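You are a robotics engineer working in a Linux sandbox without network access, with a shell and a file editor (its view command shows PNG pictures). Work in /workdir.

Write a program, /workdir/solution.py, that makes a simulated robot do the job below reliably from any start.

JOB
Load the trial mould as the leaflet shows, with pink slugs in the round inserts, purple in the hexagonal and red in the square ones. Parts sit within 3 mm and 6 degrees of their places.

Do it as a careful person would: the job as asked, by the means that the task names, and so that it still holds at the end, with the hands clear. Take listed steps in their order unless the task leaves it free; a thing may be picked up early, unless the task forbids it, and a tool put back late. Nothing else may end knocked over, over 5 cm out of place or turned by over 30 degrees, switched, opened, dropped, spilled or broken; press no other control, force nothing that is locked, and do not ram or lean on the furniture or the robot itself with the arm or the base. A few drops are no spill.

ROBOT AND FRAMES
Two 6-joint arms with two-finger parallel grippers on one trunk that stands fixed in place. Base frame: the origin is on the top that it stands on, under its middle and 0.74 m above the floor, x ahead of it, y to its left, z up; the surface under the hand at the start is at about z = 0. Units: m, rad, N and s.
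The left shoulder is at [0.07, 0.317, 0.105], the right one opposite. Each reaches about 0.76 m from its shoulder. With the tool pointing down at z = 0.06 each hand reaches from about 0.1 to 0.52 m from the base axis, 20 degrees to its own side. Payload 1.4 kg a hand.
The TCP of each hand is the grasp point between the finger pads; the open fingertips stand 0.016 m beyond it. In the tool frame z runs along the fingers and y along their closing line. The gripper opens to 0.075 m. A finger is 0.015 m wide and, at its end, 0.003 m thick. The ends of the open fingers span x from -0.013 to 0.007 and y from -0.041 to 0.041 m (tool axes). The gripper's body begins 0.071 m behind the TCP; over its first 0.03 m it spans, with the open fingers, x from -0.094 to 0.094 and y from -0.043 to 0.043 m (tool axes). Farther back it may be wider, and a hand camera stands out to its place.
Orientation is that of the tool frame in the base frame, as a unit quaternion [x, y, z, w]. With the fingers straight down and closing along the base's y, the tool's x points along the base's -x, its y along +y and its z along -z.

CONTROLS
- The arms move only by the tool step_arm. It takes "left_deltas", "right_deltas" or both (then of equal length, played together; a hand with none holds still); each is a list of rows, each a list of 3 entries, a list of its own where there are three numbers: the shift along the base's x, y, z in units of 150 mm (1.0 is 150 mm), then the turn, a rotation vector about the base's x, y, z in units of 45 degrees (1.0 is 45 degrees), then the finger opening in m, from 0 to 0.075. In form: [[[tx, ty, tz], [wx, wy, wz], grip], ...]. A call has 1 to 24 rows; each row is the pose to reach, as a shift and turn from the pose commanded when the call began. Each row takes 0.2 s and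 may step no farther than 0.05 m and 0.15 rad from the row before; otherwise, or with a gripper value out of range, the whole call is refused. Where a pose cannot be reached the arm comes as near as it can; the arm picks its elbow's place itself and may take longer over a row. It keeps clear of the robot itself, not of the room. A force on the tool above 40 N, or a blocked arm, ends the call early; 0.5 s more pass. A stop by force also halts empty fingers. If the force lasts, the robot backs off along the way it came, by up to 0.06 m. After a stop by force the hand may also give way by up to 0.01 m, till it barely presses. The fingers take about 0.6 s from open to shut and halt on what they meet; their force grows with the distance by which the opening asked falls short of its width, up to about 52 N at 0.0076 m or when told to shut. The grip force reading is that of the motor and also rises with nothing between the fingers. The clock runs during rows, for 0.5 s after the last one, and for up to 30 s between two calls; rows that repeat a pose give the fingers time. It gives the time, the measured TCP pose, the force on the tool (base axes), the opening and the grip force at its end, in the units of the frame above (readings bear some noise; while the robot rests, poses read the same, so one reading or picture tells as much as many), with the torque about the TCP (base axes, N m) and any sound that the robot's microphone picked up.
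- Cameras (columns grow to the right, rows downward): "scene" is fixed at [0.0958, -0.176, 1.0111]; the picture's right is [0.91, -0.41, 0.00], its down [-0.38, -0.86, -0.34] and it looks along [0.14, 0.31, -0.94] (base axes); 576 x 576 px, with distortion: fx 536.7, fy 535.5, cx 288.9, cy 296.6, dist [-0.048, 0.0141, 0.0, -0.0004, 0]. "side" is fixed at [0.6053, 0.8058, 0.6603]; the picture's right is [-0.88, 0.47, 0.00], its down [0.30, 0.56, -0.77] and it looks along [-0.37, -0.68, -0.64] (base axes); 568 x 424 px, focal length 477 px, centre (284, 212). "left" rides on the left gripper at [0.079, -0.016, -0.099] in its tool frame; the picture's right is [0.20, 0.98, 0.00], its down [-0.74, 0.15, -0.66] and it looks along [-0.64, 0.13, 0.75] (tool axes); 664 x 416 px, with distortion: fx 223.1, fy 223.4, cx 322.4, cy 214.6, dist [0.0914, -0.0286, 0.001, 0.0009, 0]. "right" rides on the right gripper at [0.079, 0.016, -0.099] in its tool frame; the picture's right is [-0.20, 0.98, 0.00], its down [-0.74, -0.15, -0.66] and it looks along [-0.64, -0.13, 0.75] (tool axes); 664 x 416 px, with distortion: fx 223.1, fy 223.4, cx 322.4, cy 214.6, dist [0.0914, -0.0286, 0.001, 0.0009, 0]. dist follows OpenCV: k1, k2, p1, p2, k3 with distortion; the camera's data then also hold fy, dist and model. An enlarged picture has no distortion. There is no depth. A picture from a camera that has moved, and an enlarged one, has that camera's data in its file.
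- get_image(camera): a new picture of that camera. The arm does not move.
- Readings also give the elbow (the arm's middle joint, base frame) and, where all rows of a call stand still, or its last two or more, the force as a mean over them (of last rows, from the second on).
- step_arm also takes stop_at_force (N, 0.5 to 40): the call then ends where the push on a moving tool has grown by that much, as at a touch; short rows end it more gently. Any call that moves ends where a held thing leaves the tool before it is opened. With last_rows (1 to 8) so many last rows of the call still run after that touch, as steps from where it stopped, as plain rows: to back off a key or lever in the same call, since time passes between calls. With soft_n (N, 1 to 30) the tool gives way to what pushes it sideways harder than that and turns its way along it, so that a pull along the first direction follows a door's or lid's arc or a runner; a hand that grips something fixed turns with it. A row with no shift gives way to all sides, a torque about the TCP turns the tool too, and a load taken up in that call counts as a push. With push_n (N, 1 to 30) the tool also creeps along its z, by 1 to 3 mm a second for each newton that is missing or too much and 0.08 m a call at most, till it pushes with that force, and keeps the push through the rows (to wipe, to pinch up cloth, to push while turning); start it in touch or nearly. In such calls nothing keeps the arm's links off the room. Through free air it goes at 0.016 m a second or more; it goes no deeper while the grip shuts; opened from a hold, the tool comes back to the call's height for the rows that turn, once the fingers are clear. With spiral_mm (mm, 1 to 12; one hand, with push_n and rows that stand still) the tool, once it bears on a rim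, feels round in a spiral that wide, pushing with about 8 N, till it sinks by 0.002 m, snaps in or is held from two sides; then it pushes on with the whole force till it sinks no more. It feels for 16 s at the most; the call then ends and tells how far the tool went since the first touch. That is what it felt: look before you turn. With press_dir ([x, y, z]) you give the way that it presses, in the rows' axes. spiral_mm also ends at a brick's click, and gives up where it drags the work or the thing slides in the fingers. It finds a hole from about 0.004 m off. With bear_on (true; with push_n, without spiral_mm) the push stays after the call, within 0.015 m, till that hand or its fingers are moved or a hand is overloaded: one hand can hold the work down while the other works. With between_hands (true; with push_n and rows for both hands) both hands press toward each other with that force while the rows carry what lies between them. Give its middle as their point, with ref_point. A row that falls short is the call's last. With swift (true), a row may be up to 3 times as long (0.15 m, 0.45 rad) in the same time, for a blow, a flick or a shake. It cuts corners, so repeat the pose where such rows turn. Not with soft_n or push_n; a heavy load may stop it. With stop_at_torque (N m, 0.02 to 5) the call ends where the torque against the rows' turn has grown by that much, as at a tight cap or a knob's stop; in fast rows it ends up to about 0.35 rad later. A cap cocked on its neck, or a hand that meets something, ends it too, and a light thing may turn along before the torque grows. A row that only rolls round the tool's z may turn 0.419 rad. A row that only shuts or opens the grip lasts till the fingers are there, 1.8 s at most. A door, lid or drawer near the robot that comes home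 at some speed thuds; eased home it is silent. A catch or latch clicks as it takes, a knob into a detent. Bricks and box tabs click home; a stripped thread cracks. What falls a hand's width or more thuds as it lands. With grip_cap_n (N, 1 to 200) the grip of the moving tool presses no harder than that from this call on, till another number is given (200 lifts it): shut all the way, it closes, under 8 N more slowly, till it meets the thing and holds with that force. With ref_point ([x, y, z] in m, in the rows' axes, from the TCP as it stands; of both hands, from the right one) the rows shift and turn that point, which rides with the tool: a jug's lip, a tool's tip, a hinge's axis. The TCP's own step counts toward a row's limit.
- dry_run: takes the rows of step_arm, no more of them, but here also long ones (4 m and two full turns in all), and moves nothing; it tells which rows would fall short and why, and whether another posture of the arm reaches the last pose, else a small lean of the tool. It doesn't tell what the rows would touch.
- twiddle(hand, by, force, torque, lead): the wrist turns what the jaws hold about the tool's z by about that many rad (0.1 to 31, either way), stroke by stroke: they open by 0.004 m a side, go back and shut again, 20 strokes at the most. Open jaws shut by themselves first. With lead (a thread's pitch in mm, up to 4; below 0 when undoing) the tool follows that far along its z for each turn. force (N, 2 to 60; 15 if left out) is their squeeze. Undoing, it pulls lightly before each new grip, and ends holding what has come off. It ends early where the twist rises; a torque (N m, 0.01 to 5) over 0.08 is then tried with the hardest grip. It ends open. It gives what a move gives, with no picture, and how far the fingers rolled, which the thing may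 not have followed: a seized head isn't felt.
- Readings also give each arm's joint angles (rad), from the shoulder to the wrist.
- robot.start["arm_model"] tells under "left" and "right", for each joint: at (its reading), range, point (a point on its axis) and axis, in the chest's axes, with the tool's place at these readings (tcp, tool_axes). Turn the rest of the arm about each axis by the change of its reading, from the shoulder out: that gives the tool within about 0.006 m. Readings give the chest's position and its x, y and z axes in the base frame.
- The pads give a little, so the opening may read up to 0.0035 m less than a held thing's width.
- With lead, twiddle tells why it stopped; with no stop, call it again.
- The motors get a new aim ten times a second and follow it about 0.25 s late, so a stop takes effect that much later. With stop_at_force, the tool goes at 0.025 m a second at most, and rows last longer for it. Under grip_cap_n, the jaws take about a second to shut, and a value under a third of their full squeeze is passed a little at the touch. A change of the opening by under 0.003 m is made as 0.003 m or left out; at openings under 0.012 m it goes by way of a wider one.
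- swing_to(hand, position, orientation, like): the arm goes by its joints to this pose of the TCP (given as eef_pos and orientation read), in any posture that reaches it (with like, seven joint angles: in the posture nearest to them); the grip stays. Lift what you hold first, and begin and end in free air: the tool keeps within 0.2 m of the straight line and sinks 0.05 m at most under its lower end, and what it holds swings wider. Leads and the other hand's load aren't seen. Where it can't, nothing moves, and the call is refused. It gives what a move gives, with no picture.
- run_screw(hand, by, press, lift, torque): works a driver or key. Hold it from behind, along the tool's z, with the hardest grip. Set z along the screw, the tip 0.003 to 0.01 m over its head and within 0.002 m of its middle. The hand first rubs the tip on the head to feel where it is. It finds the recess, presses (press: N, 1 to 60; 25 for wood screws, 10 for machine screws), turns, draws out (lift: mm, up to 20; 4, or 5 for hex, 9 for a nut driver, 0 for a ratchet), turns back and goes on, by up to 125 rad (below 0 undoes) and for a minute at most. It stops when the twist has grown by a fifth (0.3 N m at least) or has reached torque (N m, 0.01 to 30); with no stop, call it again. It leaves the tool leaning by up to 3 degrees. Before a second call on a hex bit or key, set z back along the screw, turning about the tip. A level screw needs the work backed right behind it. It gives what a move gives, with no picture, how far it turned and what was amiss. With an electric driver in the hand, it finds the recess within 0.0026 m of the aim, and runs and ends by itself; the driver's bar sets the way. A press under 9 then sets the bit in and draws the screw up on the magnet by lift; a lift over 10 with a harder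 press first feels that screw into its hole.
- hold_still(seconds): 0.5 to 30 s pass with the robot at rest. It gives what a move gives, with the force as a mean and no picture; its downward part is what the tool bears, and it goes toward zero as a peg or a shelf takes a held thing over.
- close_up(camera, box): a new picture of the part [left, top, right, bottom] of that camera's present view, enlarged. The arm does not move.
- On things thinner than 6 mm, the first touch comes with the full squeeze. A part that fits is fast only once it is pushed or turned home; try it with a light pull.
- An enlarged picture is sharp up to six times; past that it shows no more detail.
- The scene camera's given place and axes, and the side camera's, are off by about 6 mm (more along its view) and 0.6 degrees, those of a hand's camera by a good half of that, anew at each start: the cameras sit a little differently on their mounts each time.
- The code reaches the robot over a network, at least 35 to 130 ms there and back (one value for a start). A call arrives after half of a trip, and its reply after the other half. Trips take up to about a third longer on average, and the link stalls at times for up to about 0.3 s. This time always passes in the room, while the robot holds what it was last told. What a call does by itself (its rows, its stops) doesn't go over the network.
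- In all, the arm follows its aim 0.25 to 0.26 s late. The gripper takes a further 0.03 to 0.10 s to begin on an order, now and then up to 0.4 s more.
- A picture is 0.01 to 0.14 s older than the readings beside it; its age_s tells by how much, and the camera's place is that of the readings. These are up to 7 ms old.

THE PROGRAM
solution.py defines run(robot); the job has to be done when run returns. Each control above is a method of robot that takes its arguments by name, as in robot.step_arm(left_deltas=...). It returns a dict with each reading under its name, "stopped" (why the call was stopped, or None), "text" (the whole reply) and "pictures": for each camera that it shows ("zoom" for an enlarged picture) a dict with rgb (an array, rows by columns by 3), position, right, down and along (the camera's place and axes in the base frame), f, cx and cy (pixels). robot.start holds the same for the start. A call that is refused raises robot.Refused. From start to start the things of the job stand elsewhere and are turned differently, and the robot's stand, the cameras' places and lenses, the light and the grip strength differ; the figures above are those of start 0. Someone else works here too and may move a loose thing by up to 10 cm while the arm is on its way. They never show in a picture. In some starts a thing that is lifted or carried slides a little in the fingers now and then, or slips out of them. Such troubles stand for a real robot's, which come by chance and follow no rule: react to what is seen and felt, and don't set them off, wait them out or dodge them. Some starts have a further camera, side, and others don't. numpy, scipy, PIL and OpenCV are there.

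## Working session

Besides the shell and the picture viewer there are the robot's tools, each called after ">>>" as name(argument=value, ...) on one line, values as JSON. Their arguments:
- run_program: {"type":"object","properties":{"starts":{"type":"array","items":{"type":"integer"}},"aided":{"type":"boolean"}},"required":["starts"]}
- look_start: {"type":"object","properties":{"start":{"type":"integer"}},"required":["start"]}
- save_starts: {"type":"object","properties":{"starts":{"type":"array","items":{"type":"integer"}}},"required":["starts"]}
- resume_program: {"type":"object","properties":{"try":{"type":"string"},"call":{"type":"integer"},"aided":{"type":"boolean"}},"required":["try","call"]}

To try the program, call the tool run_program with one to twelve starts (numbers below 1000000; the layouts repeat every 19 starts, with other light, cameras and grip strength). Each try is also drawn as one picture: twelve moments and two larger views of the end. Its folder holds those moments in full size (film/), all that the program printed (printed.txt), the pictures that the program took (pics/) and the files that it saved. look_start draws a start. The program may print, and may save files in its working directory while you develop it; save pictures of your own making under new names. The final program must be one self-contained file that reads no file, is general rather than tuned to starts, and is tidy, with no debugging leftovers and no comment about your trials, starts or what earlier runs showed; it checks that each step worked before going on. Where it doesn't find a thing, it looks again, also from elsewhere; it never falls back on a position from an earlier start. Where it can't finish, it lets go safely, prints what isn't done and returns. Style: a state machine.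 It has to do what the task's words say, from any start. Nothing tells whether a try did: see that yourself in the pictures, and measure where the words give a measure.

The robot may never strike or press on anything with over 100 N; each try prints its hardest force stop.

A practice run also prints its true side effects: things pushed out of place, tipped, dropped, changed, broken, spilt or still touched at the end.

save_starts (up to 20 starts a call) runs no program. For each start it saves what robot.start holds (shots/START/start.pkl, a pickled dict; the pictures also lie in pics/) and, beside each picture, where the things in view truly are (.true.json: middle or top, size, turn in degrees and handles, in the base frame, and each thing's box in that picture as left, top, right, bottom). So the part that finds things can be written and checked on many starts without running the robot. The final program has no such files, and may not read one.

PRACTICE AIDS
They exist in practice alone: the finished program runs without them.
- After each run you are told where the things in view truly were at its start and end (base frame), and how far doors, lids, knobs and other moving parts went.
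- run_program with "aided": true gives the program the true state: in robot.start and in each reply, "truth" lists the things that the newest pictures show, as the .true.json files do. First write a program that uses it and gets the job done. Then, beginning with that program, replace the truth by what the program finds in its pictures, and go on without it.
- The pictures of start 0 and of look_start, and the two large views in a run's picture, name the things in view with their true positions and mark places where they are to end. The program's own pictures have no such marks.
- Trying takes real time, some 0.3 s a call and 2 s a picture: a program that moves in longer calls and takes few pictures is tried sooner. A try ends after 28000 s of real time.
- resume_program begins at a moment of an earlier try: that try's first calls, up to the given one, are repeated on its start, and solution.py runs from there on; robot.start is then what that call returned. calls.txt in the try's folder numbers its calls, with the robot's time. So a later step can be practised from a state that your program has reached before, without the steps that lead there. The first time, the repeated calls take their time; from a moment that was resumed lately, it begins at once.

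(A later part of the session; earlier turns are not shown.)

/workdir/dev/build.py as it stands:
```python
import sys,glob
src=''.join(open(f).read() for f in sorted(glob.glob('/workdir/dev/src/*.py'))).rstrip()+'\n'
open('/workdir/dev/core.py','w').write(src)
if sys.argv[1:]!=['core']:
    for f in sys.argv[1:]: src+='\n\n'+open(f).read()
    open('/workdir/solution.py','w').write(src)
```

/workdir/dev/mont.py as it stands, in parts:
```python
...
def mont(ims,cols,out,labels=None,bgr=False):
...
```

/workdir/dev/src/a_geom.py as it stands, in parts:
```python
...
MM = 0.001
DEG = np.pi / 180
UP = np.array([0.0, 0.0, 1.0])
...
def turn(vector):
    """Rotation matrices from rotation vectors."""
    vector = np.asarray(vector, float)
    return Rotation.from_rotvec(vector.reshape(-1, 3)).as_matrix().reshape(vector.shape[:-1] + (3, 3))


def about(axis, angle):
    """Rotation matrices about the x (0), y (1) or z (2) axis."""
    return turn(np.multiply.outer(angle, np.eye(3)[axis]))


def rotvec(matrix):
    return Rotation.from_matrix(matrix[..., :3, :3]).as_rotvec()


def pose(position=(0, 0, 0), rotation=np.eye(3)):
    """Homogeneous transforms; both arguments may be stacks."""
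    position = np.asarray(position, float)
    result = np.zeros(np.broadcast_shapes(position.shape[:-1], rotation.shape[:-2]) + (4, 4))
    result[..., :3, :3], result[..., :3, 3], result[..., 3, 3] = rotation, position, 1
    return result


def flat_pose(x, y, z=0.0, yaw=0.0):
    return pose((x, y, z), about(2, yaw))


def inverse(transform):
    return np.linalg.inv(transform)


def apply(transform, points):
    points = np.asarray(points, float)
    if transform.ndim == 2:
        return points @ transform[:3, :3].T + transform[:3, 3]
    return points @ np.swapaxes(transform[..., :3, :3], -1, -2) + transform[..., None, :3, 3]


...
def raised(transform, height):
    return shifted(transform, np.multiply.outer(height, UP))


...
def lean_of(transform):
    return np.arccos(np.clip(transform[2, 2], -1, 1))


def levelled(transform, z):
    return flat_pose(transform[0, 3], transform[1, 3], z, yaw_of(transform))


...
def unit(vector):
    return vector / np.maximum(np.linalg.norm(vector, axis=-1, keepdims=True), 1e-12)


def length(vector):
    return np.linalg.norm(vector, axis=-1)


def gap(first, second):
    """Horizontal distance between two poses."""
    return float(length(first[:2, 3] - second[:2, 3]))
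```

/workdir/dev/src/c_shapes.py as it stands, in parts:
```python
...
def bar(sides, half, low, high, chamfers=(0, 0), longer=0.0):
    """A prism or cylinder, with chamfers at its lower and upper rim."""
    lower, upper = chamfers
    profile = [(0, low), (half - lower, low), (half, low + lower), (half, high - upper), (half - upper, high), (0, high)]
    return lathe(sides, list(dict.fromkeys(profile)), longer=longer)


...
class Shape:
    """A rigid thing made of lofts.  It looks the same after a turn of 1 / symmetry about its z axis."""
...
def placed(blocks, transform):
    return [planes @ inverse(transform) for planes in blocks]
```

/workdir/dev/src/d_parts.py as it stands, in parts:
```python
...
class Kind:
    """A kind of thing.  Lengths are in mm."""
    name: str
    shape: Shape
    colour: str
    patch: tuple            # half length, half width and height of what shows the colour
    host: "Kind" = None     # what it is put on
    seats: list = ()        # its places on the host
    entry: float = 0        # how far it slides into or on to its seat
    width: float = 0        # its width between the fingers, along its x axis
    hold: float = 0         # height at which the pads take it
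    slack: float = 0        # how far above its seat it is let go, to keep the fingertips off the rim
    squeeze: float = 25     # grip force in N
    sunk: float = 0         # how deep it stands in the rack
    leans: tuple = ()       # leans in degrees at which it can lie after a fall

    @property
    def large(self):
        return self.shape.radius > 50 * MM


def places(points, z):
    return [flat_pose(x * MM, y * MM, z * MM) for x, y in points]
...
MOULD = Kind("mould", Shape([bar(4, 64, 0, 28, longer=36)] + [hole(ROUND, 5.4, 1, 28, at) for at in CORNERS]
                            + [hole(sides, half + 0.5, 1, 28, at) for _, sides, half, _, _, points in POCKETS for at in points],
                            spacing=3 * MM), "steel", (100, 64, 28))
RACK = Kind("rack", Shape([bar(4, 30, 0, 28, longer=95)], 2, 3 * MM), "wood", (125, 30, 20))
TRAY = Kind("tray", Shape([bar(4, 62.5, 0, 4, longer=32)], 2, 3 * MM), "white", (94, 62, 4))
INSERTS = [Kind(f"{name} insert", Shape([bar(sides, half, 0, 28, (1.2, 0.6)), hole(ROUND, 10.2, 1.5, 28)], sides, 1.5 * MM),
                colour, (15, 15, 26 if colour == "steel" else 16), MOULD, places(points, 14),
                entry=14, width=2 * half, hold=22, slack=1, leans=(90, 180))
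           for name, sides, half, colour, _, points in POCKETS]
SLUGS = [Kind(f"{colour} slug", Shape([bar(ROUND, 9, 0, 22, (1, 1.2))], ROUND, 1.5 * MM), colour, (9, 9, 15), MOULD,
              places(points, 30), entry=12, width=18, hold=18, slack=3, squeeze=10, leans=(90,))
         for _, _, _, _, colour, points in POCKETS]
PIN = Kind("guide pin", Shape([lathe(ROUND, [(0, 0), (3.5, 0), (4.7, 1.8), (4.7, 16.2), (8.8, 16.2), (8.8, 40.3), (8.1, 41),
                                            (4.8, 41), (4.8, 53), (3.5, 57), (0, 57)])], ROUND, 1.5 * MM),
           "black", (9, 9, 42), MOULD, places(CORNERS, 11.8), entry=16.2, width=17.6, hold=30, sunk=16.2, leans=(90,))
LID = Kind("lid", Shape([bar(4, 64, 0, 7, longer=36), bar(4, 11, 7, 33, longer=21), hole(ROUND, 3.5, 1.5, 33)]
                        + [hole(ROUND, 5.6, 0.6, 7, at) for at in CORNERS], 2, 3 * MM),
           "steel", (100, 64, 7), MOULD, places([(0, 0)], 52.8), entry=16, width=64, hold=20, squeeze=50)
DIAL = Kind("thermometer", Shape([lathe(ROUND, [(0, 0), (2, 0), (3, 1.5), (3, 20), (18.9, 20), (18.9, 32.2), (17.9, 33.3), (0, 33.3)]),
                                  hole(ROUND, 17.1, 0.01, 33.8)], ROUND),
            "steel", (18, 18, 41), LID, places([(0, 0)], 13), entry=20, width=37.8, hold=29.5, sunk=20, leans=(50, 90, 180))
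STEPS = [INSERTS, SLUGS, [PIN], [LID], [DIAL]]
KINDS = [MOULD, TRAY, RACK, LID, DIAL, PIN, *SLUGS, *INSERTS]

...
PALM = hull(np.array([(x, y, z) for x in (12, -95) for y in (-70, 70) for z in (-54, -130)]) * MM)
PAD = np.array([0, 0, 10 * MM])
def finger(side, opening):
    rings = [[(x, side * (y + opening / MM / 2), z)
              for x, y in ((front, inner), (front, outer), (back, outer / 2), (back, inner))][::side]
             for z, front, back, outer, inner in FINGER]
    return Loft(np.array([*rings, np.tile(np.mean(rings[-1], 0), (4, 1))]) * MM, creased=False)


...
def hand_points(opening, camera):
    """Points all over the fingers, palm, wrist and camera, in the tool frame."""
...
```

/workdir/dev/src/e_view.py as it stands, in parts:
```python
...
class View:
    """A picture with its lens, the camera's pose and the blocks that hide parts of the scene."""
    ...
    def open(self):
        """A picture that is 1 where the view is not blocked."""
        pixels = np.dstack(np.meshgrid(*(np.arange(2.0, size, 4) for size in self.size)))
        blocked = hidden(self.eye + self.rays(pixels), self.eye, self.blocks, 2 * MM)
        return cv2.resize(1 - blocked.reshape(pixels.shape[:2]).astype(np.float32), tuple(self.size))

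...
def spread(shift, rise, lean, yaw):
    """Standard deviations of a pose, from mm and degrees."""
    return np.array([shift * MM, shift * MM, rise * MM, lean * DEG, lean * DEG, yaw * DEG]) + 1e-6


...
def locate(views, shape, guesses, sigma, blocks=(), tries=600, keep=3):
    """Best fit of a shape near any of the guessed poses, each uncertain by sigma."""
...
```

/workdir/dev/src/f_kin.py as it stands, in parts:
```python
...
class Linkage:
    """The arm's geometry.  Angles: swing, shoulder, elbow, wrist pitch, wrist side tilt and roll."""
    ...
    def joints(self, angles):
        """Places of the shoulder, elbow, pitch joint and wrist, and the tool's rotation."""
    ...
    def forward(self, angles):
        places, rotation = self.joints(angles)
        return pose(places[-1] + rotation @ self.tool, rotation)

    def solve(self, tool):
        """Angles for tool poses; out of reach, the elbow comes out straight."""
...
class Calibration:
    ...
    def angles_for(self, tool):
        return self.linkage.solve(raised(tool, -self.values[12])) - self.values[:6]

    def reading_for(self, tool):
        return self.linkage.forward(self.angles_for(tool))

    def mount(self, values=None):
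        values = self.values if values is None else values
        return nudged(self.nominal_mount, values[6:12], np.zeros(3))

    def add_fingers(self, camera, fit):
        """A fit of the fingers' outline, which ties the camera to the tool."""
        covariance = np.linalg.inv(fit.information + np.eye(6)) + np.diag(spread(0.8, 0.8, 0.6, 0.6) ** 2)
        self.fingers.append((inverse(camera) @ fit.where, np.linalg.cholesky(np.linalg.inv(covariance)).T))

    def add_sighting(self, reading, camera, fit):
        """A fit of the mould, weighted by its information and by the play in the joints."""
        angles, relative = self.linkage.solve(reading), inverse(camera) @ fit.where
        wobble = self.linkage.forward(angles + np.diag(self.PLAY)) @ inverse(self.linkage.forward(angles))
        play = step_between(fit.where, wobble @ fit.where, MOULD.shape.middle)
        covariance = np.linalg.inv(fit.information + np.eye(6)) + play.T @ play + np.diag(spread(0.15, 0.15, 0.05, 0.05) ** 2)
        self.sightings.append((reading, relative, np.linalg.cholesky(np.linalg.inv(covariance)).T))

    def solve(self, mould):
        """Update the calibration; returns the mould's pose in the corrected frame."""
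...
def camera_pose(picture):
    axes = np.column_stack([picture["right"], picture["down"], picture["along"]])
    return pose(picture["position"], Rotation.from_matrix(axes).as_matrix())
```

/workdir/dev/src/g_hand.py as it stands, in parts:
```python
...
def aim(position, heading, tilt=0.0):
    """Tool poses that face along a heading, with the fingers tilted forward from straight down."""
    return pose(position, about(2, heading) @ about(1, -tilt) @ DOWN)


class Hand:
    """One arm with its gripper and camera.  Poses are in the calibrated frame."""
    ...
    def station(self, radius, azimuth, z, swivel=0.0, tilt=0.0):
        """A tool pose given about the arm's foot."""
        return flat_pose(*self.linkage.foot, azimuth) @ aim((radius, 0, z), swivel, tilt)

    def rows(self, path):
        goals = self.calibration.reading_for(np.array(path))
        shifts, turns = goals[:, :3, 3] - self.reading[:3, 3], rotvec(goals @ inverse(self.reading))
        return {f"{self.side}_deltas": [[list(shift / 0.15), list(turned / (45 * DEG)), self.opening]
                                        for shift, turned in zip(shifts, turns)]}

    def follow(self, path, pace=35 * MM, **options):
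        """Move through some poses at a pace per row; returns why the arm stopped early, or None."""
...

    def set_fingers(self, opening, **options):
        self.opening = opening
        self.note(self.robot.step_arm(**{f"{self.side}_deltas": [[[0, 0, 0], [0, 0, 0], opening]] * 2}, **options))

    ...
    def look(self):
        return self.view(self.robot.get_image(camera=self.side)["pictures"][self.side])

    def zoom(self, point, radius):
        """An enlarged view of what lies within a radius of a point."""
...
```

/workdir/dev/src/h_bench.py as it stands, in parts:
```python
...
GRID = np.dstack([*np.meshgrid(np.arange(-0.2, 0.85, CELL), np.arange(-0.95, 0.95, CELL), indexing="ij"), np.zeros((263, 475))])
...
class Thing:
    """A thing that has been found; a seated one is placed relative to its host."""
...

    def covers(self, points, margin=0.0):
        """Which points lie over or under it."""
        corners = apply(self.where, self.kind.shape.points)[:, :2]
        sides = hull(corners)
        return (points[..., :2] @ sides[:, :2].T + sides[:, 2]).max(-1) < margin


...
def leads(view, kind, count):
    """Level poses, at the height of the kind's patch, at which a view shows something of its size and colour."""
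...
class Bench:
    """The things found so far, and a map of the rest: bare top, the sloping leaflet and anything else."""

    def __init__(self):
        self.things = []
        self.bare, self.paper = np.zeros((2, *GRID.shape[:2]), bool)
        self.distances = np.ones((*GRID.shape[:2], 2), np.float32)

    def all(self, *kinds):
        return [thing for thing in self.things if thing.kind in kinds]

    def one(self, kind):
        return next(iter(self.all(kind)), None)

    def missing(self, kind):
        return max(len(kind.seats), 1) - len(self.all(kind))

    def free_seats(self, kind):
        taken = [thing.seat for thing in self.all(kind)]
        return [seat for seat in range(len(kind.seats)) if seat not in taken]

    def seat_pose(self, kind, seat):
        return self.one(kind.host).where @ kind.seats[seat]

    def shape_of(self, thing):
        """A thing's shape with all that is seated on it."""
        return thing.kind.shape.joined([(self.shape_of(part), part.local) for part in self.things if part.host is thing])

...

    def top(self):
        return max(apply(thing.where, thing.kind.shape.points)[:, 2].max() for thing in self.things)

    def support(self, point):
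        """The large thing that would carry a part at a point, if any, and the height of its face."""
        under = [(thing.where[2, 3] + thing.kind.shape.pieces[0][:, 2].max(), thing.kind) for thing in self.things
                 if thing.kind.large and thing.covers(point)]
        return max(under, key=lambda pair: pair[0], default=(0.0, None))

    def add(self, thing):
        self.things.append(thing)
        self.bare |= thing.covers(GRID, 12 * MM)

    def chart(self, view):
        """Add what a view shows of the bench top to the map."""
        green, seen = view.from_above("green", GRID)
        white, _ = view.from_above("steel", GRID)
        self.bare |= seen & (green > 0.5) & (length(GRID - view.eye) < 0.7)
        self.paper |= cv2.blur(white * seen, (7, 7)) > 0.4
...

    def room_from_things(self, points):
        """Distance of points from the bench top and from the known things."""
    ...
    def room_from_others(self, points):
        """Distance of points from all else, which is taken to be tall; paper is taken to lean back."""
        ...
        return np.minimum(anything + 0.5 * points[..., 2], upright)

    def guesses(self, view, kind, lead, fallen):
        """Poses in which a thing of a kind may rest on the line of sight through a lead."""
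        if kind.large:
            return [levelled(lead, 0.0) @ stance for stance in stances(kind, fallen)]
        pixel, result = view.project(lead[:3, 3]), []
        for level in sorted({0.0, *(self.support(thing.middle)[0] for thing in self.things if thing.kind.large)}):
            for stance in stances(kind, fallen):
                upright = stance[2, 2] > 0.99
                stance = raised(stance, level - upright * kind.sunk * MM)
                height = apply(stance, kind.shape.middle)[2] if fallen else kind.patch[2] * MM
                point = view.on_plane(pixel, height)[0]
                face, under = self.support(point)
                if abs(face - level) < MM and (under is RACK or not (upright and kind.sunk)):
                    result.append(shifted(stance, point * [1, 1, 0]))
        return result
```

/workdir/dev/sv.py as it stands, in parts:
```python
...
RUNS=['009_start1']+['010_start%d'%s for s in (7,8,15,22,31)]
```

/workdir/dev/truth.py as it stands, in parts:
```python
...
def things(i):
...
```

View /workdir/pics/tmp.png

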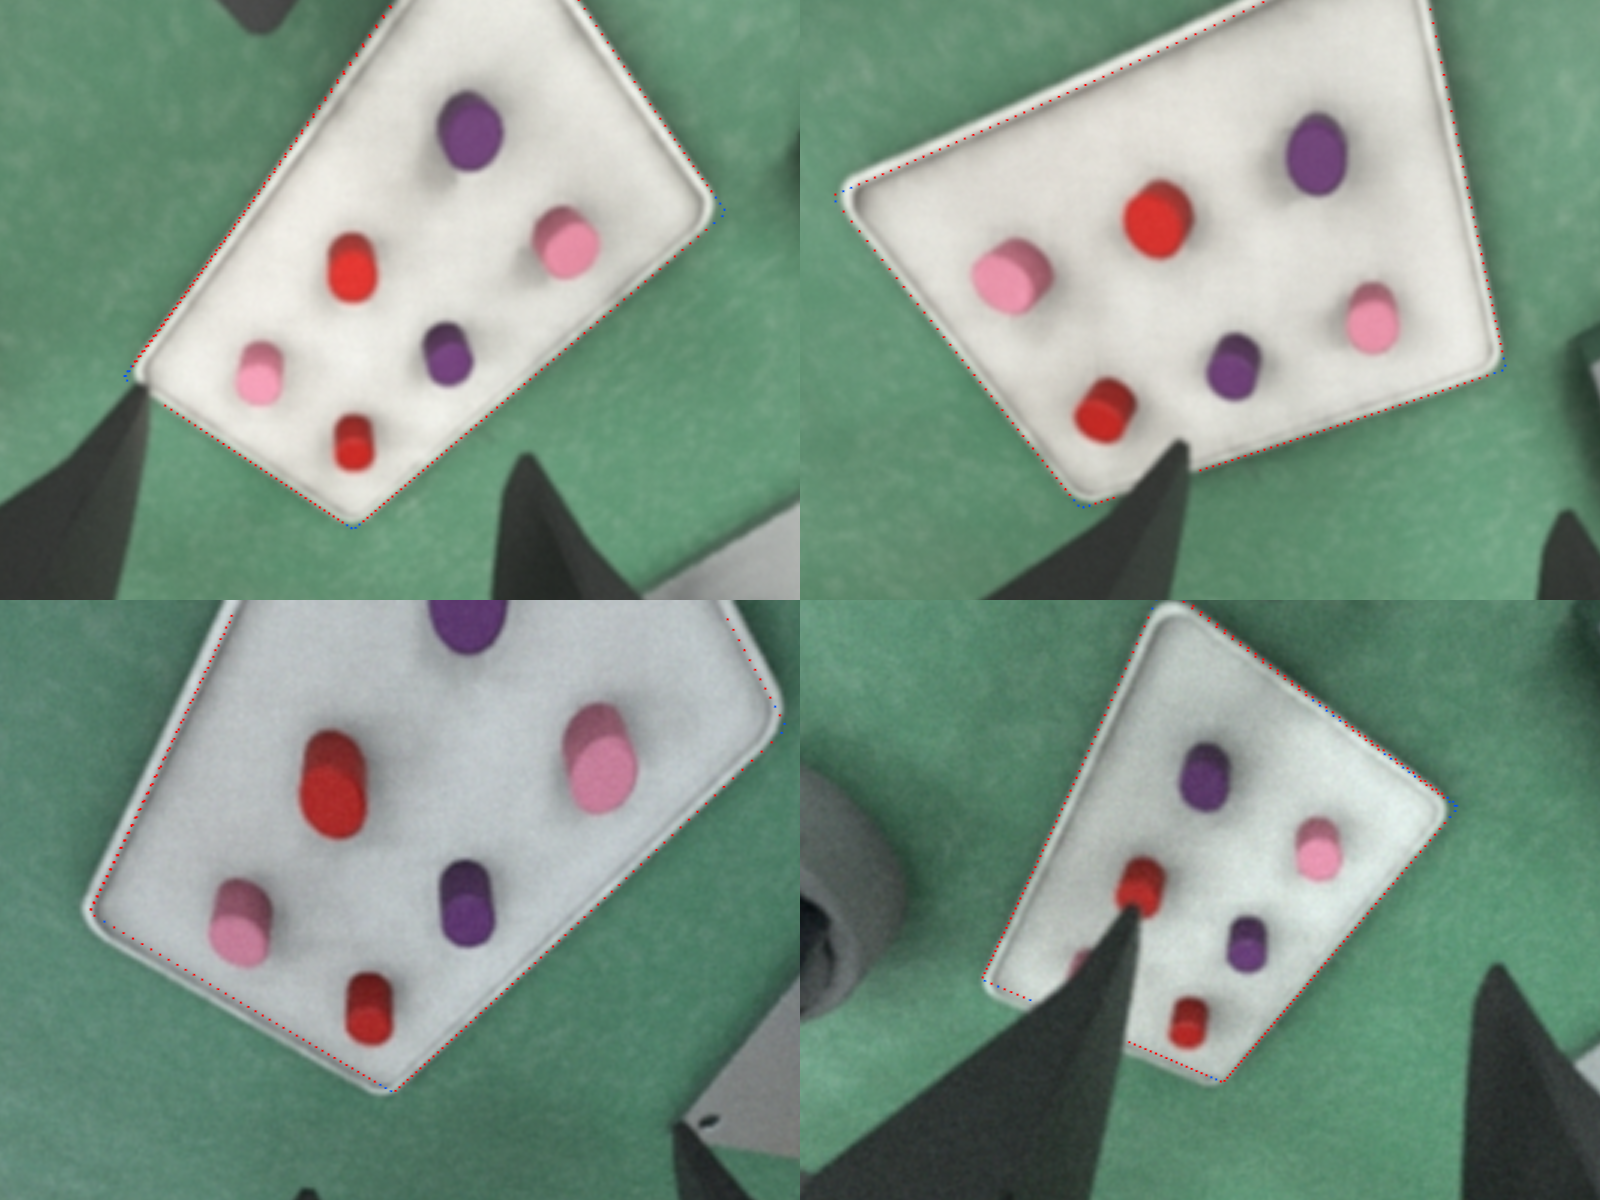

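```bash
cd /workdir && python - <<'E'
p='dev/src/d_parts.py'; s=open(p).read()
s=s.replace('bar(4, 62.5, 0, 4, longer=32)], 2, 3 * MM), "white", (94, 62, 4))','bar(4, 64, 0, 4, longer=33)], 2, 3 * MM), "white", (97, 64, 4))')
s=s.replace('"wood", (125, 30, 20))','"wood", (125, 30, 28))')
s=s.replace('KINDS = [MOULD, TRAY, RACK, LID, DIAL, PIN, *SLUGS, *INSERTS]','KINDS = [MOULD, LID, RACK, TRAY, DIAL, PIN, *SLUGS, *INSERTS]')
open(p,'w').write(s)
p='dev/src/g_hand.py'; s=open(p).read()
s=s.replace('''    def set_fingers(self''','''    def can_follow(self, path):
        """Whether the robot finds all of a path in reach and clear of itself."""
        chosen = np.unique(np.linspace(0, len(path) - 1, 20).round().astype(int))
        return "every row is in reach" in self.robot.dry_run(**self.rows(np.array(path)[chosen]))["text"]

    def set_fingers(self''')
open(p,'w').write(s)
p='dev/src/h_bench.py'; s=open(p).read()
s=s.replace('''    def covers(self, points, margin=0.0):''','''    def move(self, where):
        if self.host:
            self.host.move(where @ inverse(self.local))
        else:
            self.local = where

    def covers(self, points, margin=0.0):''')
s=s.replace('''        """The large thing that would carry a part at a point, if any, and the height of its face."""
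        under = [(thing.where[2, 3] + thing.kind.shape.pieces[0][:, 2].max(), thing.kind) for thing in self.things
                 if thing.kind.large and thing.covers(point)]''','''        """The height at which a part would rest at a point, and the kind of thing that would carry it."""
        under = [(thing.level, thing.kind) for thing in self.things if thing.kind.large and thing.covers(point)]''')
s=s.replace('''    def move(self, where):''','''    @property
    def level(self):
        """The height of a large thing's face."""
        return (self.local[2, 3] if self.host else 0.0) + self.kind.patch[2] * MM

    def move(self, where):''')
s=s.replace("sorted({0.0, *(self.support(thing.middle)[0] for thing in self.things if thing.kind.large)})","sorted({0.0, *(thing.level for thing in self.things if thing.kind.large)})")
s=s.replace('''    def __init__(self):
        self.things = []
        self.bare, self.paper = np.zeros((2, *GRID.shape[:2]), bool)
''','''    def __init__(self, foot):
        self.things = []
        self.bare, self.paper = length(GRID - foot) < 0.125, np.zeros(GRID.shape[:2], bool)
''')
s=s.replace('''    def top(self):
        return max(apply(thing.where, thing.kind.shape.points)[:, 2].max() for thing in self.things)
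''','''    def top(self):
        return max((apply(thing.where, thing.kind.shape.points)[:, 2].max() for thing in self.things), default=0.07)
''')
s=s.replace('''    def add(self, thing):
        self.things.append(thing)
        self.bare |= thing.covers(GRID, 12 * MM)
''','''    def explains(self, view, point):
        """Whether the line of sight through a point meets a small thing that is known already."""
        sight = unit(point - view.eye)
        return any(length(np.cross(thing.middle - view.eye, sight)) < thing.kind.shape.radius + 8 * MM
                   for thing in self.things if not thing.kind.large)

    def add(self, thing):
        """Enter a thing, unless one that is more surely recognised has its place; those less so give way."""
        rivals = [other for other in self.things if other.kind.large == thing.kind.large and not thing.host
                  and (other.covers(thing.middle) or thing.covers(other.middle))]
        if all(KINDS.index(thing.kind) < KINDS.index(other.kind) and not other.host for other in rivals):
            self.things = [other for other in self.things if other not in rivals] + [thing]
            self.bare |= thing.covers(GRID, 12 * MM)

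    def forget(self, *things):
        self.things = [thing for thing in self.things if thing not in things and thing.host not in things]

    def forget_loose(self):
        self.forget(*(thing for thing in self.things if not thing.host and thing.kind is not MOULD))
''')
open(p,'w').write(s)
E
cat > dev/src/i_plan.py <<'E'
# ---------------------------------------------------------------------------- planning

TILTS = np.arange(-180, 180, 5) * DEG


def twins(kind):
    """The turns about a part's axis that leave it looking the same."""
    count = min(kind.shape.symmetry, 24)
    return pose(rotation=about(2, np.arange(count) * 2 * np.pi / count))


def grips(kind):
    """Tool poses in a part's frame, by tilt and twin, with the pads on either side of its axis."""
    return twins(kind) @ (aim((0, 0, kind.hold * MM), np.pi / 2, TILTS) @ pose(-PAD))[:, None]


def open_for(kind, extra):
    return min((kind.width + extra) * MM, Hand.WIDE)


class Planner:
    """Chooses grips, places and routes that suit the arm's joints and keep the hand off everything."""

    def __init__(self, hand, bench):
        self.hand, self.bench = hand, bench

    def body(self, opening, load):
        """Points of the hand and of its load in the tool frame, and the room that each should have."""
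        points = hand_points(opening, self.hand.calibration.mount()[:3, 3])
        if load is not None:
            points = np.vstack([points, load])
        return points, np.minimum(3.5 * MM + 0.15 * length(points[:, ::2] - (0, 16 * MM)), 18 * MM)

    def lifted(self, tools, load=None):
        """Tool poses raised until the hand and its load pass over everything on the bench."""
        lowest = apply(tools, self.body(Hand.WIDE, load)[0])[..., 2].min(-1)
        return raised(tools, np.maximum(max(self.bench.top(), 0.05) + 15 * MM - lowest, 0))

    def room_from_arm(self, points, angles):
        """Distance of points from the arm's own pedestal and upper arm."""
        (shoulder, elbow, *_), _ = self.hand.linkage.joints(angles)
        foot, rooms = np.broadcast_to(self.hand.linkage.foot, shoulder.shape), []
        for start, end, radius in ((foot, foot + 0.1 * UP, 0.06), (shoulder, elbow, 0.03)):
            offset, axis = points - start[:, None], (end - start)[:, None]
            share = np.clip((offset * axis).sum(-1) / (axis * axis).sum(-1), 0, 1)
            rooms.append(length(offset - share[..., None] * axis) - radius)
        return np.minimum(*rooms)

    def strain(self, tools):
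        """How near tool poses bring the joints to their ends; infinite beyond them."""
        angles = self.hand.calibration.angles_for(tools)
        play = np.minimum(angles - Linkage.LOW, Linkage.HIGH - angles)
        cost = 0.6 * (np.clip(1 - play / 0.3, 0, 1) ** 2).sum(-1) + angles[..., 4:] ** 2 @ (0.3, 0.05)
        return np.where(play.min(-1) > 0, cost, np.inf)

    def cost(self, tools, opening, load=None):
        """How awkward and how tight tool poses are; infinite where they cannot be taken."""
        cost = self.strain(tools)
        cost[tools[..., 2, 2] > -0.3] = np.inf
        valid = np.isfinite(cost)
        if valid.any():
            body, wanted = self.body(opening, load)
            points = apply(tools[valid], body)
            known = (self.bench.room_from_things(points) / wanted).min(-1)
            vague = (np.minimum(self.bench.room_from_others(points),
                                self.room_from_arm(points, self.hand.calibration.angles_for(tools[valid]))) / wanted).min(-1)
            cost[valid] += np.where(known > 0.15, 3 * np.clip(1 - known, 0, 1) ** 2, np.inf) + np.maximum(1 - vague, 0) ** 2
        return cost

    def visit_cost(self, tools, opening, load):
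        """The cost of tool poses that are reached straight from above."""
        cost = self.cost(tools, opening)
        valid = np.isfinite(cost)
        if valid.any():
            cost[valid] += 0.5 * self.strain(self.lifted(tools[valid], load(valid)))
        return cost

    def route(self, start, goal, load=None):
        """Tool poses from above one pose to above another, straight in the joints or by way of open ground."""
        linkage, ends = self.hand.linkage, self.lifted(np.array([start, goal]), load)
        hubs = [self.hand.station(0.22, self.hand.azimuth(end[:3, 3]), 0.15) for end in ends]
        options = []
        for via in ([], hubs[:1], hubs[1:], hubs):
            angles = linkage.solve(np.array([ends[0], *via, ends[1]]))
            legs = [np.linspace(first, last, int(np.abs(last - first).max() / 0.08) + 2)[1:]
                    for first, last in zip(angles, angles[1:])]
            path = self.lifted(linkage.forward(np.vstack([angles[:1], *legs])), load)
            cost = np.minimum(self.cost(path, self.hand.opening, load), 50)
            options.append((cost[1:].max() + 0.3 * len(via), path))
        return list(min(options, key=lambda option: option[0])[1])

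    def feasible(self, tool, load=None):
        return self.hand.can_follow([*self.route(self.hand.tool, tool, load), tool])

    def placings(self, kind, targets, tools):
        """Tool poses, and their costs, that let a part go at any twin of the targets.

        The tools are given in the part's frame; the results are indexed by tool, target and twin."""
        goals = raised(targets, kind.slack * MM)[:, None] @ twins(kind) @ tools[:, None, None]
        cost = self.cost(goals, open_for(kind, 8))
        valid = np.isfinite(cost)
        cost[valid] += 0.5 * self.strain(raised(goals[valid], max(self.bench.top() + 15 * MM - targets[:, 2, 3].min(), 0)))
        return goals, cost

    def grip(self, thing, targets):
        """The best grip on a thing that also serves to put it at one of the targets, or None."""
        kind, options = thing.kind, grips(thing.kind)
        tools = thing.where @ options
        taking = self.cost(tools, open_for(kind, 14))
        valid = np.isfinite(taking)
        taking[valid] += 0.5 * self.strain(raised(tools[valid], max(self.bench.top() + 15 * MM - thing.where[2, 3], 0)))
        usable = np.isfinite(taking).any(1)
        if not usable.any():
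            return None
        goals, putting = self.placings(kind, targets, options[usable, 0])
        putting = putting.reshape(len(goals), -1)
        total = taking[usable] + (putting.min(1) + 0.5 * (TILTS[usable] - 10 * DEG) ** 2)[:, None]
        for _ in range(12):
            tilt, twin = np.unravel_index(total.argmin(), total.shape)
            if np.isinf(total[tilt, twin]):
                break
            if self.feasible(tools[usable][tilt, twin]):
                return options[usable][tilt, twin]
            total[max(tilt - 1, 0):tilt + 2, twin] = np.inf
        return None

    def place(self, kind, hold, targets):
        """The index of the target at which to put a held part and the twin to put it in, or None."""
        goals, cost = self.placings(kind, targets, inverse(hold)[None])
        load = apply(hold, kind.shape.points[::7])
        for index in np.argsort(cost[0], None)[:12]:
            target, twin = np.unravel_index(index, cost.shape[1:])
            if np.isfinite(cost[0, target, twin]) and self.feasible(goals[0, target, twin], load):
                return target, twins(kind)[twin]
        return None


E
python - <<'E'
import re
p='/workdir/dev/src/i_plan.py'; s=open(p).read()
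a=s.index('    def visit_cost'); b=s.index('    def route')
s=s[:a]+s[b:]
open(p,'w').write(s)
E
cat > dev/src/j_loader.py <<'E'
# ---------------------------------------------------------------------------- the job

class Setback(Exception):
    """A step did not work."""


class State(Enum):
    FIND_MOULD = auto()
    CALIBRATE = auto()
    SURVEY = auto()
    CHOOSE = auto()
    PICK = auto()
    CARRY = auto()
    SEAT = auto()
    CHECK = auto()
    RECOVER = auto()
    GIVE_UP = auto()
    FINISH = auto()
    DONE = auto()


class Loader:
    """The state machine.  Each state is the method of its name, which returns the next state."""

    PATIENCE = 40
    # Views of the mould for the calibration: height, swivel and tilt.
    CALIBRATION_VIEWS = [(0.15, 0, 0), (0.12, 50, 0), (0.11, 80, 20), (0.11, 0, 0), (0.12, -50, 0), (0.11, -80, 20), (0.10, 0, 10)]
    # Views of the bench: radius, azimuth and tilt.
    SURVEY_VIEWS = [(0.145, 0, 0), (0.145, -30, 0), (0.145, -60, 0), (0.3, -50, 18), (0.3, -17, 18), (0.3, 17, 18),
                    (0.3, 50, 18), (0.145, 60, 0), (0.145, 30, 0)]

    def __init__(self, robot):
        self.robot = robot
        self.hand = self.bench = self.planner = None
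        self.part = None        # the thing being handled
        self.grip = None        # the tool's planned pose in the part's frame
        self.hold = None        # the part's pose in the tool frame, while it is held
        self.seat_index = None
        self.twin = None
        self.setbacks = self.searches = 0

    def run(self):
        state = State.FIND_MOULD
        while state is not State.DONE:
            try:
                state = getattr(self, state.name.lower())()
            except (Setback, self.robot.Refused) as trouble:
                print(f"{state.name}: {trouble}")
                self.setbacks += 1
                if state in (State.GIVE_UP, State.FINISH):
                    state = State.FINISH if state is State.GIVE_UP else State.DONE
                else:
                    state = State.RECOVER if self.setbacks < self.PATIENCE else State.GIVE_UP

    # ------------------------------------------------------------------------ moving

    @property
    def load(self):
        return None if self.hold is None else apply(self.hold, self.part.kind.shape.points[::7])

    def holding(self):
        return abs(self.hand.width - self.part.kind.width * MM) < 4 * MM

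    def move(self, path, pace=35 * MM):
        stopped = self.hand.follow(path, pace)
        if self.hold is not None and not self.holding():
            raise Setback(f"the {self.part.kind.name} has left the fingers")
        if stopped:
            raise Setback(f"the arm stopped: {stopped}")

    def rise(self):
        above = self.planner.lifted(self.hand.tool, self.load)
        if above[2, 3] - self.hand.tool[2, 3] > 5 * MM:
            self.move([raised(self.hand.tool, min(25 * MM, above[2, 3] - self.hand.tool[2, 3]))], 9 * MM)
            self.move([above], 20 * MM)

    def travel(self, goal):
        """Go to a pose, or to above it where it is low."""
        self.rise()
        self.move(self.planner.route(self.hand.tool, goal, self.load)[1:])

    def miss(self, goal):
        """How far the hand is from a pose: the worst sideways error of the fingertips and the load, and the turn."""
        points = np.vstack([PAD] if self.hold is None else [PAD, self.load])
        error = apply(goal, points) - apply(self.hand.tool, points)
        return length(error * (1, 1, 0.3)).max()

    def settle(self, goal, tolerance):
        for _ in range(3):
            self.move([goal], 15 * MM)
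            if self.miss(goal) < tolerance:
                break

    def lower(self, goal, force=8):
        """Go down to a pose until the hand meets something; returns the height that is left."""
        self.hand.follow([goal], 3 * MM, stop_at_force=force)
        return self.hand.tool[2, 3] - goal[2, 3]

    # ------------------------------------------------------------------------ looking

    def blocks(self, but=None):
        held = [] if self.hold is None else placed(self.part.kind.shape.blocks, self.hand.tool @ self.hold)
        return self.bench.blocks(but) + held

    def close_view(self, kind, where):
        if kind.large:
            return self.hand.look()
        return self.hand.zoom(apply(where, kind.shape.middle), kind.shape.height / 2 + 20 * MM)

    def sight(self, thing, views, sigma):
        """A thing's pose in some views if it is about where it was, else None."""
        fit = locate(views, self.bench.shape_of(thing), [thing.where], sigma, self.blocks(thing))
        note("sight", thing.kind.name, fit, thing.where, views[0].share(thing.kind.colour, thing.kind.shape, fit.where))
        return fit.where if fit.quality > 0.5 and fit.seen > 0.15 else None

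    def recognise(self, view, kind, guesses, sigma, shape=None, but=None):
        fit = locate([view], shape or kind.shape, guesses, sigma, self.blocks(but))
        share = view.share(kind.colour, kind.shape, fit.where)
        note("recognise", kind.name, fit, None, share)
        return fit.where if fit.quality > 0.6 and fit.seen > (0.6 if kind.large else 0.45) and share > 0.35 else None

    def scan(self, fallen):
        """Look for all that is missing in the present view."""
        bench, wide = self.bench, self.hand.look()
        for kind in KINDS:
            for lead in leads(wide, kind, 3 if kind.large else 8) if bench.missing(kind) else ():
                point = lead[:3, 3]
                if not bench.missing(kind) or length(point - wide.eye) > 0.5 or not kind.large and bench.explains(wide, point):
                    continue
                if guesses := bench.guesses(wide, kind, lead, fallen):
                    view = wide if kind.large else self.hand.zoom(point, kind.shape.height / 2 + 25 * MM)
                    where = self.recognise(view, kind, guesses, spread(6, 1.5, 0.7, 3 if kind.large else 6))
                    if where is not None:
                        bench.add(Thing(kind, where))
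        bench.chart(wide)

    def measure_hold(self, view, sigma):
        kind, tool = self.part.kind, self.hand.tool
        fit = locate([view], kind.shape, [tool @ self.hold], sigma, self.bench.blocks())
        note("hold", kind.name, fit, tool @ self.hold, 0)
        if fit.quality < 0.5:
            raise Setback(f"the {kind.name} cannot be made out in the fingers")
        self.hold = inverse(tool) @ fit.where

    # ------------------------------------------------------------------------ states

    def find_mould(self):
        """Choose the arm that has the mould before it."""
        picture = self.robot.start["pictures"]["scene"]
        scene = View(picture, camera_pose(picture))
        hints = [lead[:3, 3] for lead in leads(scene, MOULD, 1)]
        for side in ("left", "right") if hints and hints[0][1] > 0 else ("right", "left"):
            self.hand = Hand(self.robot, side)
            self.bench = Bench(self.hand.linkage.foot)
            self.planner = Planner(self.hand, self.bench)
            self.hand.opening = Hand.WIDE
            self.move([raised(self.hand.tool, max(0.16 - self.hand.tool[2, 3], 0))])
            for radius, azimuth in ((0.145, 0), (0.145, 25), (0.145, -25), (0.22, 0)):
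                self.travel(self.hand.station(radius, azimuth * DEG, 0.16))
                view = self.hand.look()
                for lead in leads(view, MOULD, 2):
                    guesses = [guess @ flat_pose(0, 0, 0, yaw * DEG) for yaw in (-5, 0, 5)
                               for guess in self.bench.guesses(view, MOULD, lead, False)]
                    where = self.recognise(view, MOULD, guesses, spread(10, 8, 4, 3))
                    if where is not None:
                        self.bench.add(Thing(MOULD, levelled(where, 0)))
                        return State.CALIBRATE
        return State.GIVE_UP

    def calibrate(self):
        """Look at the mould and the fingers from several sides, and correct the arm's model by them."""
        hand, calibration, mould = self.hand, self.hand.calibration, self.bench.one(MOULD)
        azimuth = hand.azimuth(mould.middle)
        for height, swivel, tilt in self.CALIBRATION_VIEWS:
            self.travel(hand.station(0.21, azimuth, height, swivel * DEG, tilt * DEG))
            view = hand.look()
            fingers = locate([View(view.picture, view.camera, placed([PALM], hand.tool))],
                             Shape([finger(1, hand.width), finger(-1, hand.width)]), [hand.tool], spread(3.5, 3.5, 0.35, 0.35))
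            if fingers.quality > 0.7:
                calibration.add_fingers(view.camera, fingers)
            rough = len(calibration.sightings) < 3
            fit = locate([view], MOULD.shape, [mould.where @ flat_pose(0, 0, 0, yaw * DEG) for yaw in ((-6, 0, 6) if rough else (0,))],
                         spread(15, 6, 4, 3) if rough else spread(3, 2, 1, 1), tries=2000)
            note("calibrate", "%.2f" % fingers.quality, fit, mould.where, 0)
            if fit.quality > 0.55:
                calibration.add_sighting(hand.reading, view.camera, fit)
                mould.move(calibration.solve(mould.where))
        if len(calibration.sightings) < 6:
            self.setbacks += 10
            return State.FIND_MOULD if self.setbacks < self.PATIENCE else State.GIVE_UP
        return State.SURVEY

    def survey(self):
        """Look over the bench; later searches also allow for parts that have fallen."""
        self.hand.opening = Hand.WIDE
        for radius, azimuth, tilt in self.SURVEY_VIEWS:
            self.travel(self.hand.station(radius, (azimuth + 12 * (self.searches % 3 == 1) - 12 * (self.searches % 3 == 2)) * DEG, 0.16, 0, tilt * DEG))
            self.scan(fallen=self.searches > 0)
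        self.searches += 1
        return State.CHOOSE

    def choose(self):
        """Take the next part of the first step that is not complete, the farthest one first."""
        bench = self.bench
        step = next((step for step in STEPS if any(bench.free_seats(kind) for kind in step)), None)
        if step is None:
            return State.FINISH
        loose = [thing for thing in bench.all(*step) if not thing.host]
        for thing in sorted(loose, key=lambda thing: -length(thing.middle - self.hand.linkage.foot)):
            seats = np.array([bench.seat_pose(thing.kind, seat) for seat in bench.free_seats(thing.kind)])
            self.part, self.grip = thing, self.planner.grip(thing, seats)
            if self.grip is not None:
                return State.PICK
        return State.SURVEY if self.searches < 3 else State.GIVE_UP

    def pick(self):
        part, kind, hand = self.part, self.part.kind, self.hand
        hand.opening = open_for(kind, 14)
        self.travel(part.where @ self.grip)
        for sigma in (spread(4, 1, 0.7, 4), spread(2, 1, 0.7, 2), spread(2, 1, 0.7, 2)):
            where = self.sight(part, [self.close_view(kind, part.where)], sigma)
            if where is None:
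                self.bench.forget_loose()
                raise Setback(f"the {kind.name} is not where it was")
            part.move(where)
            hover = raised(where @ self.grip, (kind.shape.height / MM - kind.hold + 14) * MM)
            if self.miss(hover) < 1.5 * MM:
                break
            self.settle(hover, 1 * MM)
        if self.lower(part.where @ self.grip) > 3 * MM:
            raise Setback(f"the fingers met something above the {kind.name}")
        hand.set_fingers(0.0, grip_cap_n=kind.squeeze)
        note("grip", kind.name, hand.width)
        if not self.holding():
            hand.set_fingers(open_for(kind, 14))
            raise Setback(f"the fingers missed the {kind.name}")
        self.hold = inverse(hand.tool) @ part.where
        self.bench.forget(part)
        self.rise()
        return State.CARRY

    def carry(self):
        kind, bench = self.part.kind, self.bench
        self.measure_hold(self.close_view(kind, self.hand.tool @ self.hold), spread(2, 2, 3, 3))
        seats = bench.free_seats(kind)
        choice = self.planner.place(kind, self.hold, np.array([bench.seat_pose(kind, seat) for seat in seats]))
        if choice is None:
            return State.GIVE_UP
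        self.seat_index, self.twin = seats[choice[0]], choice[1]
        self.travel(self.goal())
        return State.SEAT

    def goal(self):
        return self.bench.seat_pose(self.part.kind, self.seat_index) @ self.twin @ inverse(self.hold)

    def seat(self):
        kind, hand, host = self.part.kind, self.hand, self.bench.one(self.part.kind.host)
        for attempt in range(5):
            views = [hand.look()]
            if not kind.large:
                views.append(hand.zoom(apply(hand.tool @ self.hold, (0, 0, 0)), 45 * MM))
            self.measure_hold(views[-1], spread(2, 2, 3, 3))
            where = self.sight(host, views, spread(3, 1.5, 0.7, 1.5))
            if where is None:
                raise Setback(f"the {host.kind.name} is not where it was")
            host.move(where)
            hover = raised(self.goal(), (kind.entry + 5) * MM)
            note("miss", self.miss(hover) / MM)
            if self.miss(hover) < (1.3 if kind.large else 0.9) * MM:
                break
            self.settle(hover, 0.6 * MM)
        left = self.lower(raised(self.goal(), (kind.slack - 1) * MM))
        note("left", left / MM, hand.force)
        if left > 0.5 * (kind.entry - kind.slack) * MM:
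            raise Setback(f"the {kind.name} stands on the rim")
        hand.set_fingers(open_for(kind, 8))
        self.hold = None
        self.part = Thing(kind, kind.seats[self.seat_index], host, self.seat_index)
        self.bench.add(self.part)
        self.rise()
        return State.CHECK

    def check(self):
        part = self.part
        where = self.sight(part, [self.close_view(part.kind, part.where)], spread(2, 2, 3, 3))
        if where is None or length(where[:3, 3] - part.where[:3, 3]) > 3 * MM:
            self.bench.forget(part)
            raise Setback(f"the {part.kind.name} is not in its place")
        return State.CHOOSE

    def recover(self):
        if self.hold is not None and not self.holding():
            self.hold = None
        self.rise()
        return State.CARRY if self.hold is not None else State.SURVEY

    def give_up(self):
        return State.FINISH

    def finish(self):
        self.travel(self.hand.station(0.2, 0, 0.16))
        for step in STEPS:
            for kind in step:
                if empty := len(self.bench.free_seats(kind)):
                    print(f"Not done: {empty} x {kind.name}")
        return State.DONE


def run(robot):
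    Loader(robot).run()
E
cat > dev/shim.py <<'E'
import pickle, time, traceback
_T0=time.time(); _R=[None]
def note(tag,*a):
    n=len(_R[0].log) if _R[0] else 0
    if len(a)==4 and isinstance(a[1],Fit):
        name,f,prior,share=a
        d='' if prior is None else ' d(%.1f %.1f %.1f|%.1f %.1f)'%(*(f.where[:3,3]-prior[:3,3])/MM,np.degrees(np.arccos(np.clip(f.where[:3,2]@prior[:3,2],-1,1))),rotvec(f.where@inverse(prior))[2]/DEG)
        print('%3d  %s %s q%.2f s%.2f c%.2f at(%.0f %.0f %.1f|%.1f)%s'%(n,tag,name,f.quality,f.seen,share,*f.where[:3,3]/MM,lean_of(f.where)/DEG,d))
    else: print('%3d  %s'%(n,tag),*[np.round(x,4) if not isinstance(x,str) else x for x in a])
def _strip(r):
    r=dict(r)
    if 'pictures' in r: r['pictures']={c:{k:v for k,v in p.items() if k!='rgb'} for c,p in r['pictures'].items()}
    return r
class _Rec:
    def __init__(s,robot): s.robot=robot; s.start=robot.start; s.Refused=robot.Refused; s.log=[]
    def __getattr__(s,name):
        def f(**kw):
            try: r=getattr(s.robot,name)(**kw)
            except s.Refused as e: s.log.append((name,kw,str(e))); raise
            s.log.append((name,kw,_strip(r))); return r
        return f
def _wrap(name):
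    f=getattr(Loader,name)
    def g(self):
        print('%3d %s %s t=%.0f'%(len(_R[0].log),name.upper(),self.part.kind.name if self.part and name not in('choose','survey') else '',time.time()-_T0)); return f(self)
    setattr(Loader,name,g)
for _s in State:
    if _s is not State.DONE: _wrap(_s.name.lower())
def run(robot):
    _R[0]=rec=_Rec(robot)
    try: Loader(rec).run()
    except Exception: print(traceback.format_exc())
    finally: pickle.dump((_strip(robot.start),rec.log),open('log.pkl','wb'))
E
python dev/build.py dev/shim.py && python -c "
import sys; sys.path.insert(0,'.'); import solution"
```

```text
(no output)
```

```bash
cd /workdir && cat > dev/l1.py <<'E'
from sv import *
import time, core
core.note=lambda *a:None
ims=[]
class FR:
    def dry_run(s,**k): return {'text':'every row is in reach'}
for run in RUNS:
    o,cal,views,things=load(run); b=Bench(cal.linkage.foot); print(run)
    S0=pickle.load(open(f'shots/{ {"left":0,"right":1}[o["side"]] }/start.pkl','rb')); r=FR(); r.start=S0
    L=Loader(r); L.hand=h=Hand(r,o['side']); h.calibration=cal; L.bench=b; L.planner=P=Planner(h,b); b.add(Thing(MOULD,o['Tm']))
    nz=[0]; t=time.time()
    for k in (2,1,0,8,7,6,5,4,3):
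        v=views[8+k]; h.look=lambda:v
        def z(p,r): nz[0]+=1; return v
        h.zoom=z; L.scan(False)
    print('zooms',nz,'missing',{k.name:b.missing(k) for k in KINDS if b.missing(k)},'%.1fs'%(time.time()-t))
    print(' '.join('%s:%.0f'%(th.kind.name[:3],min(gap(th.where,x[1]) for x in things)/MM) for th in b.things))
    im=np.zeros(GRID.shape[:2]+(3,),np.uint8); im[b.distances[...,0]>0]=(0,120,0); im[(b.distances[...,0]<=0)&(b.distances[...,1]>0)]=(200,200,200)
    for th in b.things: im[th.covers(GRID)]=(0,0,255) if th.kind.large else (255,255,0)
    ims.append(cv2.resize(im[::-1,::-1],None,fx=1.3,fy=1.3))
    h.reading=cal.reading_for(h.station(.2,0,.15)); t=time.time(); line=''
    for th in b.things:
        if th.kind.seats and th.kind is not DIAL:
            g=P.grip(th,np.array([b.seat_pose(th.kind,s) for s in b.free_seats(th.kind)]))
            if g is None: line+=' %s:None'%th.kind.name[:3]; continue
            T=th.where@g; line+=' %s:t%.0f c%.1f'%(th.kind.name[:3],np.degrees(np.arcsin(-T[2,0]))*-1,P.cost(T[None],open_for(th.kind,14))[0])
    print(line,'%.1fs'%(time.time()-t))
mont(ims,3,'pics/tmp.png')
E
python dev/build.py core; python dev/l1.py
```

```text
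009_start1
zooms [19] missing {} 9.4s
mou:0 pin:49 pur:4 pur:5 rou:5 rou:3 hex:2 hex:3 squ:3 tra:23 pin:4 red:3 red:3 lid:251 rac:5 the:58 gui:3 gui:4 gui:4 gui:7 squ:5
 pin:t-10 c0.0 pur:t-10 c0.0 pur:t-10 c0.0 rou:t0 c0.0 rou:t-0 c0.0 hex:t-1 c0.0 hex:t-0 c0.0 squ:t5 c1.0 pin:t-10 c0.0 red:t-10 c0.0 red:t-10 c0.0 lid:t-16 c0.2 gui:t-10 c0.0 gui:t-10 c0.0 gui:t-10 c0.0 gui:t5 c0.4 squ:t-0 c0.1 3.7s
010_start7
zooms [73] missing {'hexagonal insert': 1} 23.3s
mou:0 tra:20 pin:2 pin:51 pur:1 pur:2 rou:1 rou:4 hex:3 squ:3 squ:5 red:3 lid:197 red:6 rac:5 the:59 gui:1 gui:1 gui:3 gui:10
 pin:t-10 c0.0 pin:t-10 c0.0 pur:t-10 c0.0 pur:t-10 c0.0 rou:t1 c0.0 rou:t-20 c0.0 hex:t-0 c0.0 squ:t-0 c0.0 squ:t0 c0.1 red:t-10 c0.0 lid:t-15 c0.2 red:t-10 c0.0 gui:t-15 c0.0 gui:t-15 c0.0 gui:t-20 c0.0 gui:t-50 c0.0 3.5s
010_start8
zooms [75] missing {'tray': 1, 'hexagonal insert': 1, 'square insert': 1} 21.9s
mou:0 pin:49 pur:6 red:8 rou:3 hex:4 squ:3 rac:16 the:63 pin:8 pur:5 red:7 lid:213 gui:7 gui:2 rou:5 gui:6 gui:8
 pin:t-5 c0.0 pur:t-15 c0.0 red:t-15 c0.0 rou:t0 c0.0 hex:t0 c0.0 squ:t-0 c0.1 pin:t-20 c0.0 pur:t-10 c0.0 red:t-15 c0.0 lid:t-9 c0.0 gui:t-55 c1.8 gui:t-25 c0.0 rou:t-10 c0.0 gui:t-20 c0.0 gui:t-16 c0.0 3.3s
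010_start15
zooms [79] missing {'thermometer': 1, 'guide pin': 2, 'hexagonal insert': 1} 23.5s
mou:0 pin:50 pur:7 pur:4 red:10 rou:7 rou:4 hex:6 squ:3 tra:24 pin:5 red:4 lid:257 rac:8 gui:2 gui:3 squ:7
 pin:t-5 c0.0 pur:t-10 c0.0 pur:t0 c0.0 red:t-0 c0.0 rou:t9 c0.3 rou:t0 c0.0 hex:t1 c0.0 squ:t0 c0.0 pin:t-10 c0.0 red:t0 c0.0 lid:t-10 c0.1 gui:t-55 c1.4 gui:t-20 c0.0 squ:t-15 c1.5 2.4s
010_start22
zooms [59] missing {} 22.3s
mou:0 tra:24 pin:3 pur:2 pur:2 red:1 red:2 hex:2 squ:2 pin:50 lid:183 rac:5 the:58 gui:4 gui:3 gui:4 gui:3 squ:4 rou:1 rou:1 hex:3
 pin:t-10 c0.0 pur:t-10 c0.0 pur:t-10 c0.0 red:t-10 c0.0 red:t-10 c0.0 hex:t-0 c0.0 squ:t-0 c0.1 pin:t-10 c0.0 lid:t-15 c0.2 gui:t-50 c0.2 gui:t-15 c0.0 gui:t-40 c0.2 gui:t-25 c0.0 squ:t0 c0.0 rou:t1 c0.0 rou:t-1 c0.0 hex:t-1 c0.0 3.3s
010_start31
zooms [63] missing {'square insert': 1} 22.0s
mou:0 tra:23 pin:51 pin:6 pur:2 pur:5 rou:2 rou:4 squ:4 hex:3 lid:173 red:6 red:6 rac:2 the:56 gui:4 gui:4 gui:7 gui:4 hex:3
 pin:t-10 c0.0 pin:t-10 c0.0 pur:t-10 c0.0 pur:t-10 c0.0 rou:t1 c0.0 rou:t0 c0.0 squ:t0 c0.0 hex:t-0 c0.0 lid:t-10 c0.1 red:t-10 c0.0 red:t-10 c0.0 gui:t-10 c0.0 gui:t-15 c0.0 gui:t-20 c1.0 gui:t-15 c0.1 hex:t-0 c0.0 4.4s
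```

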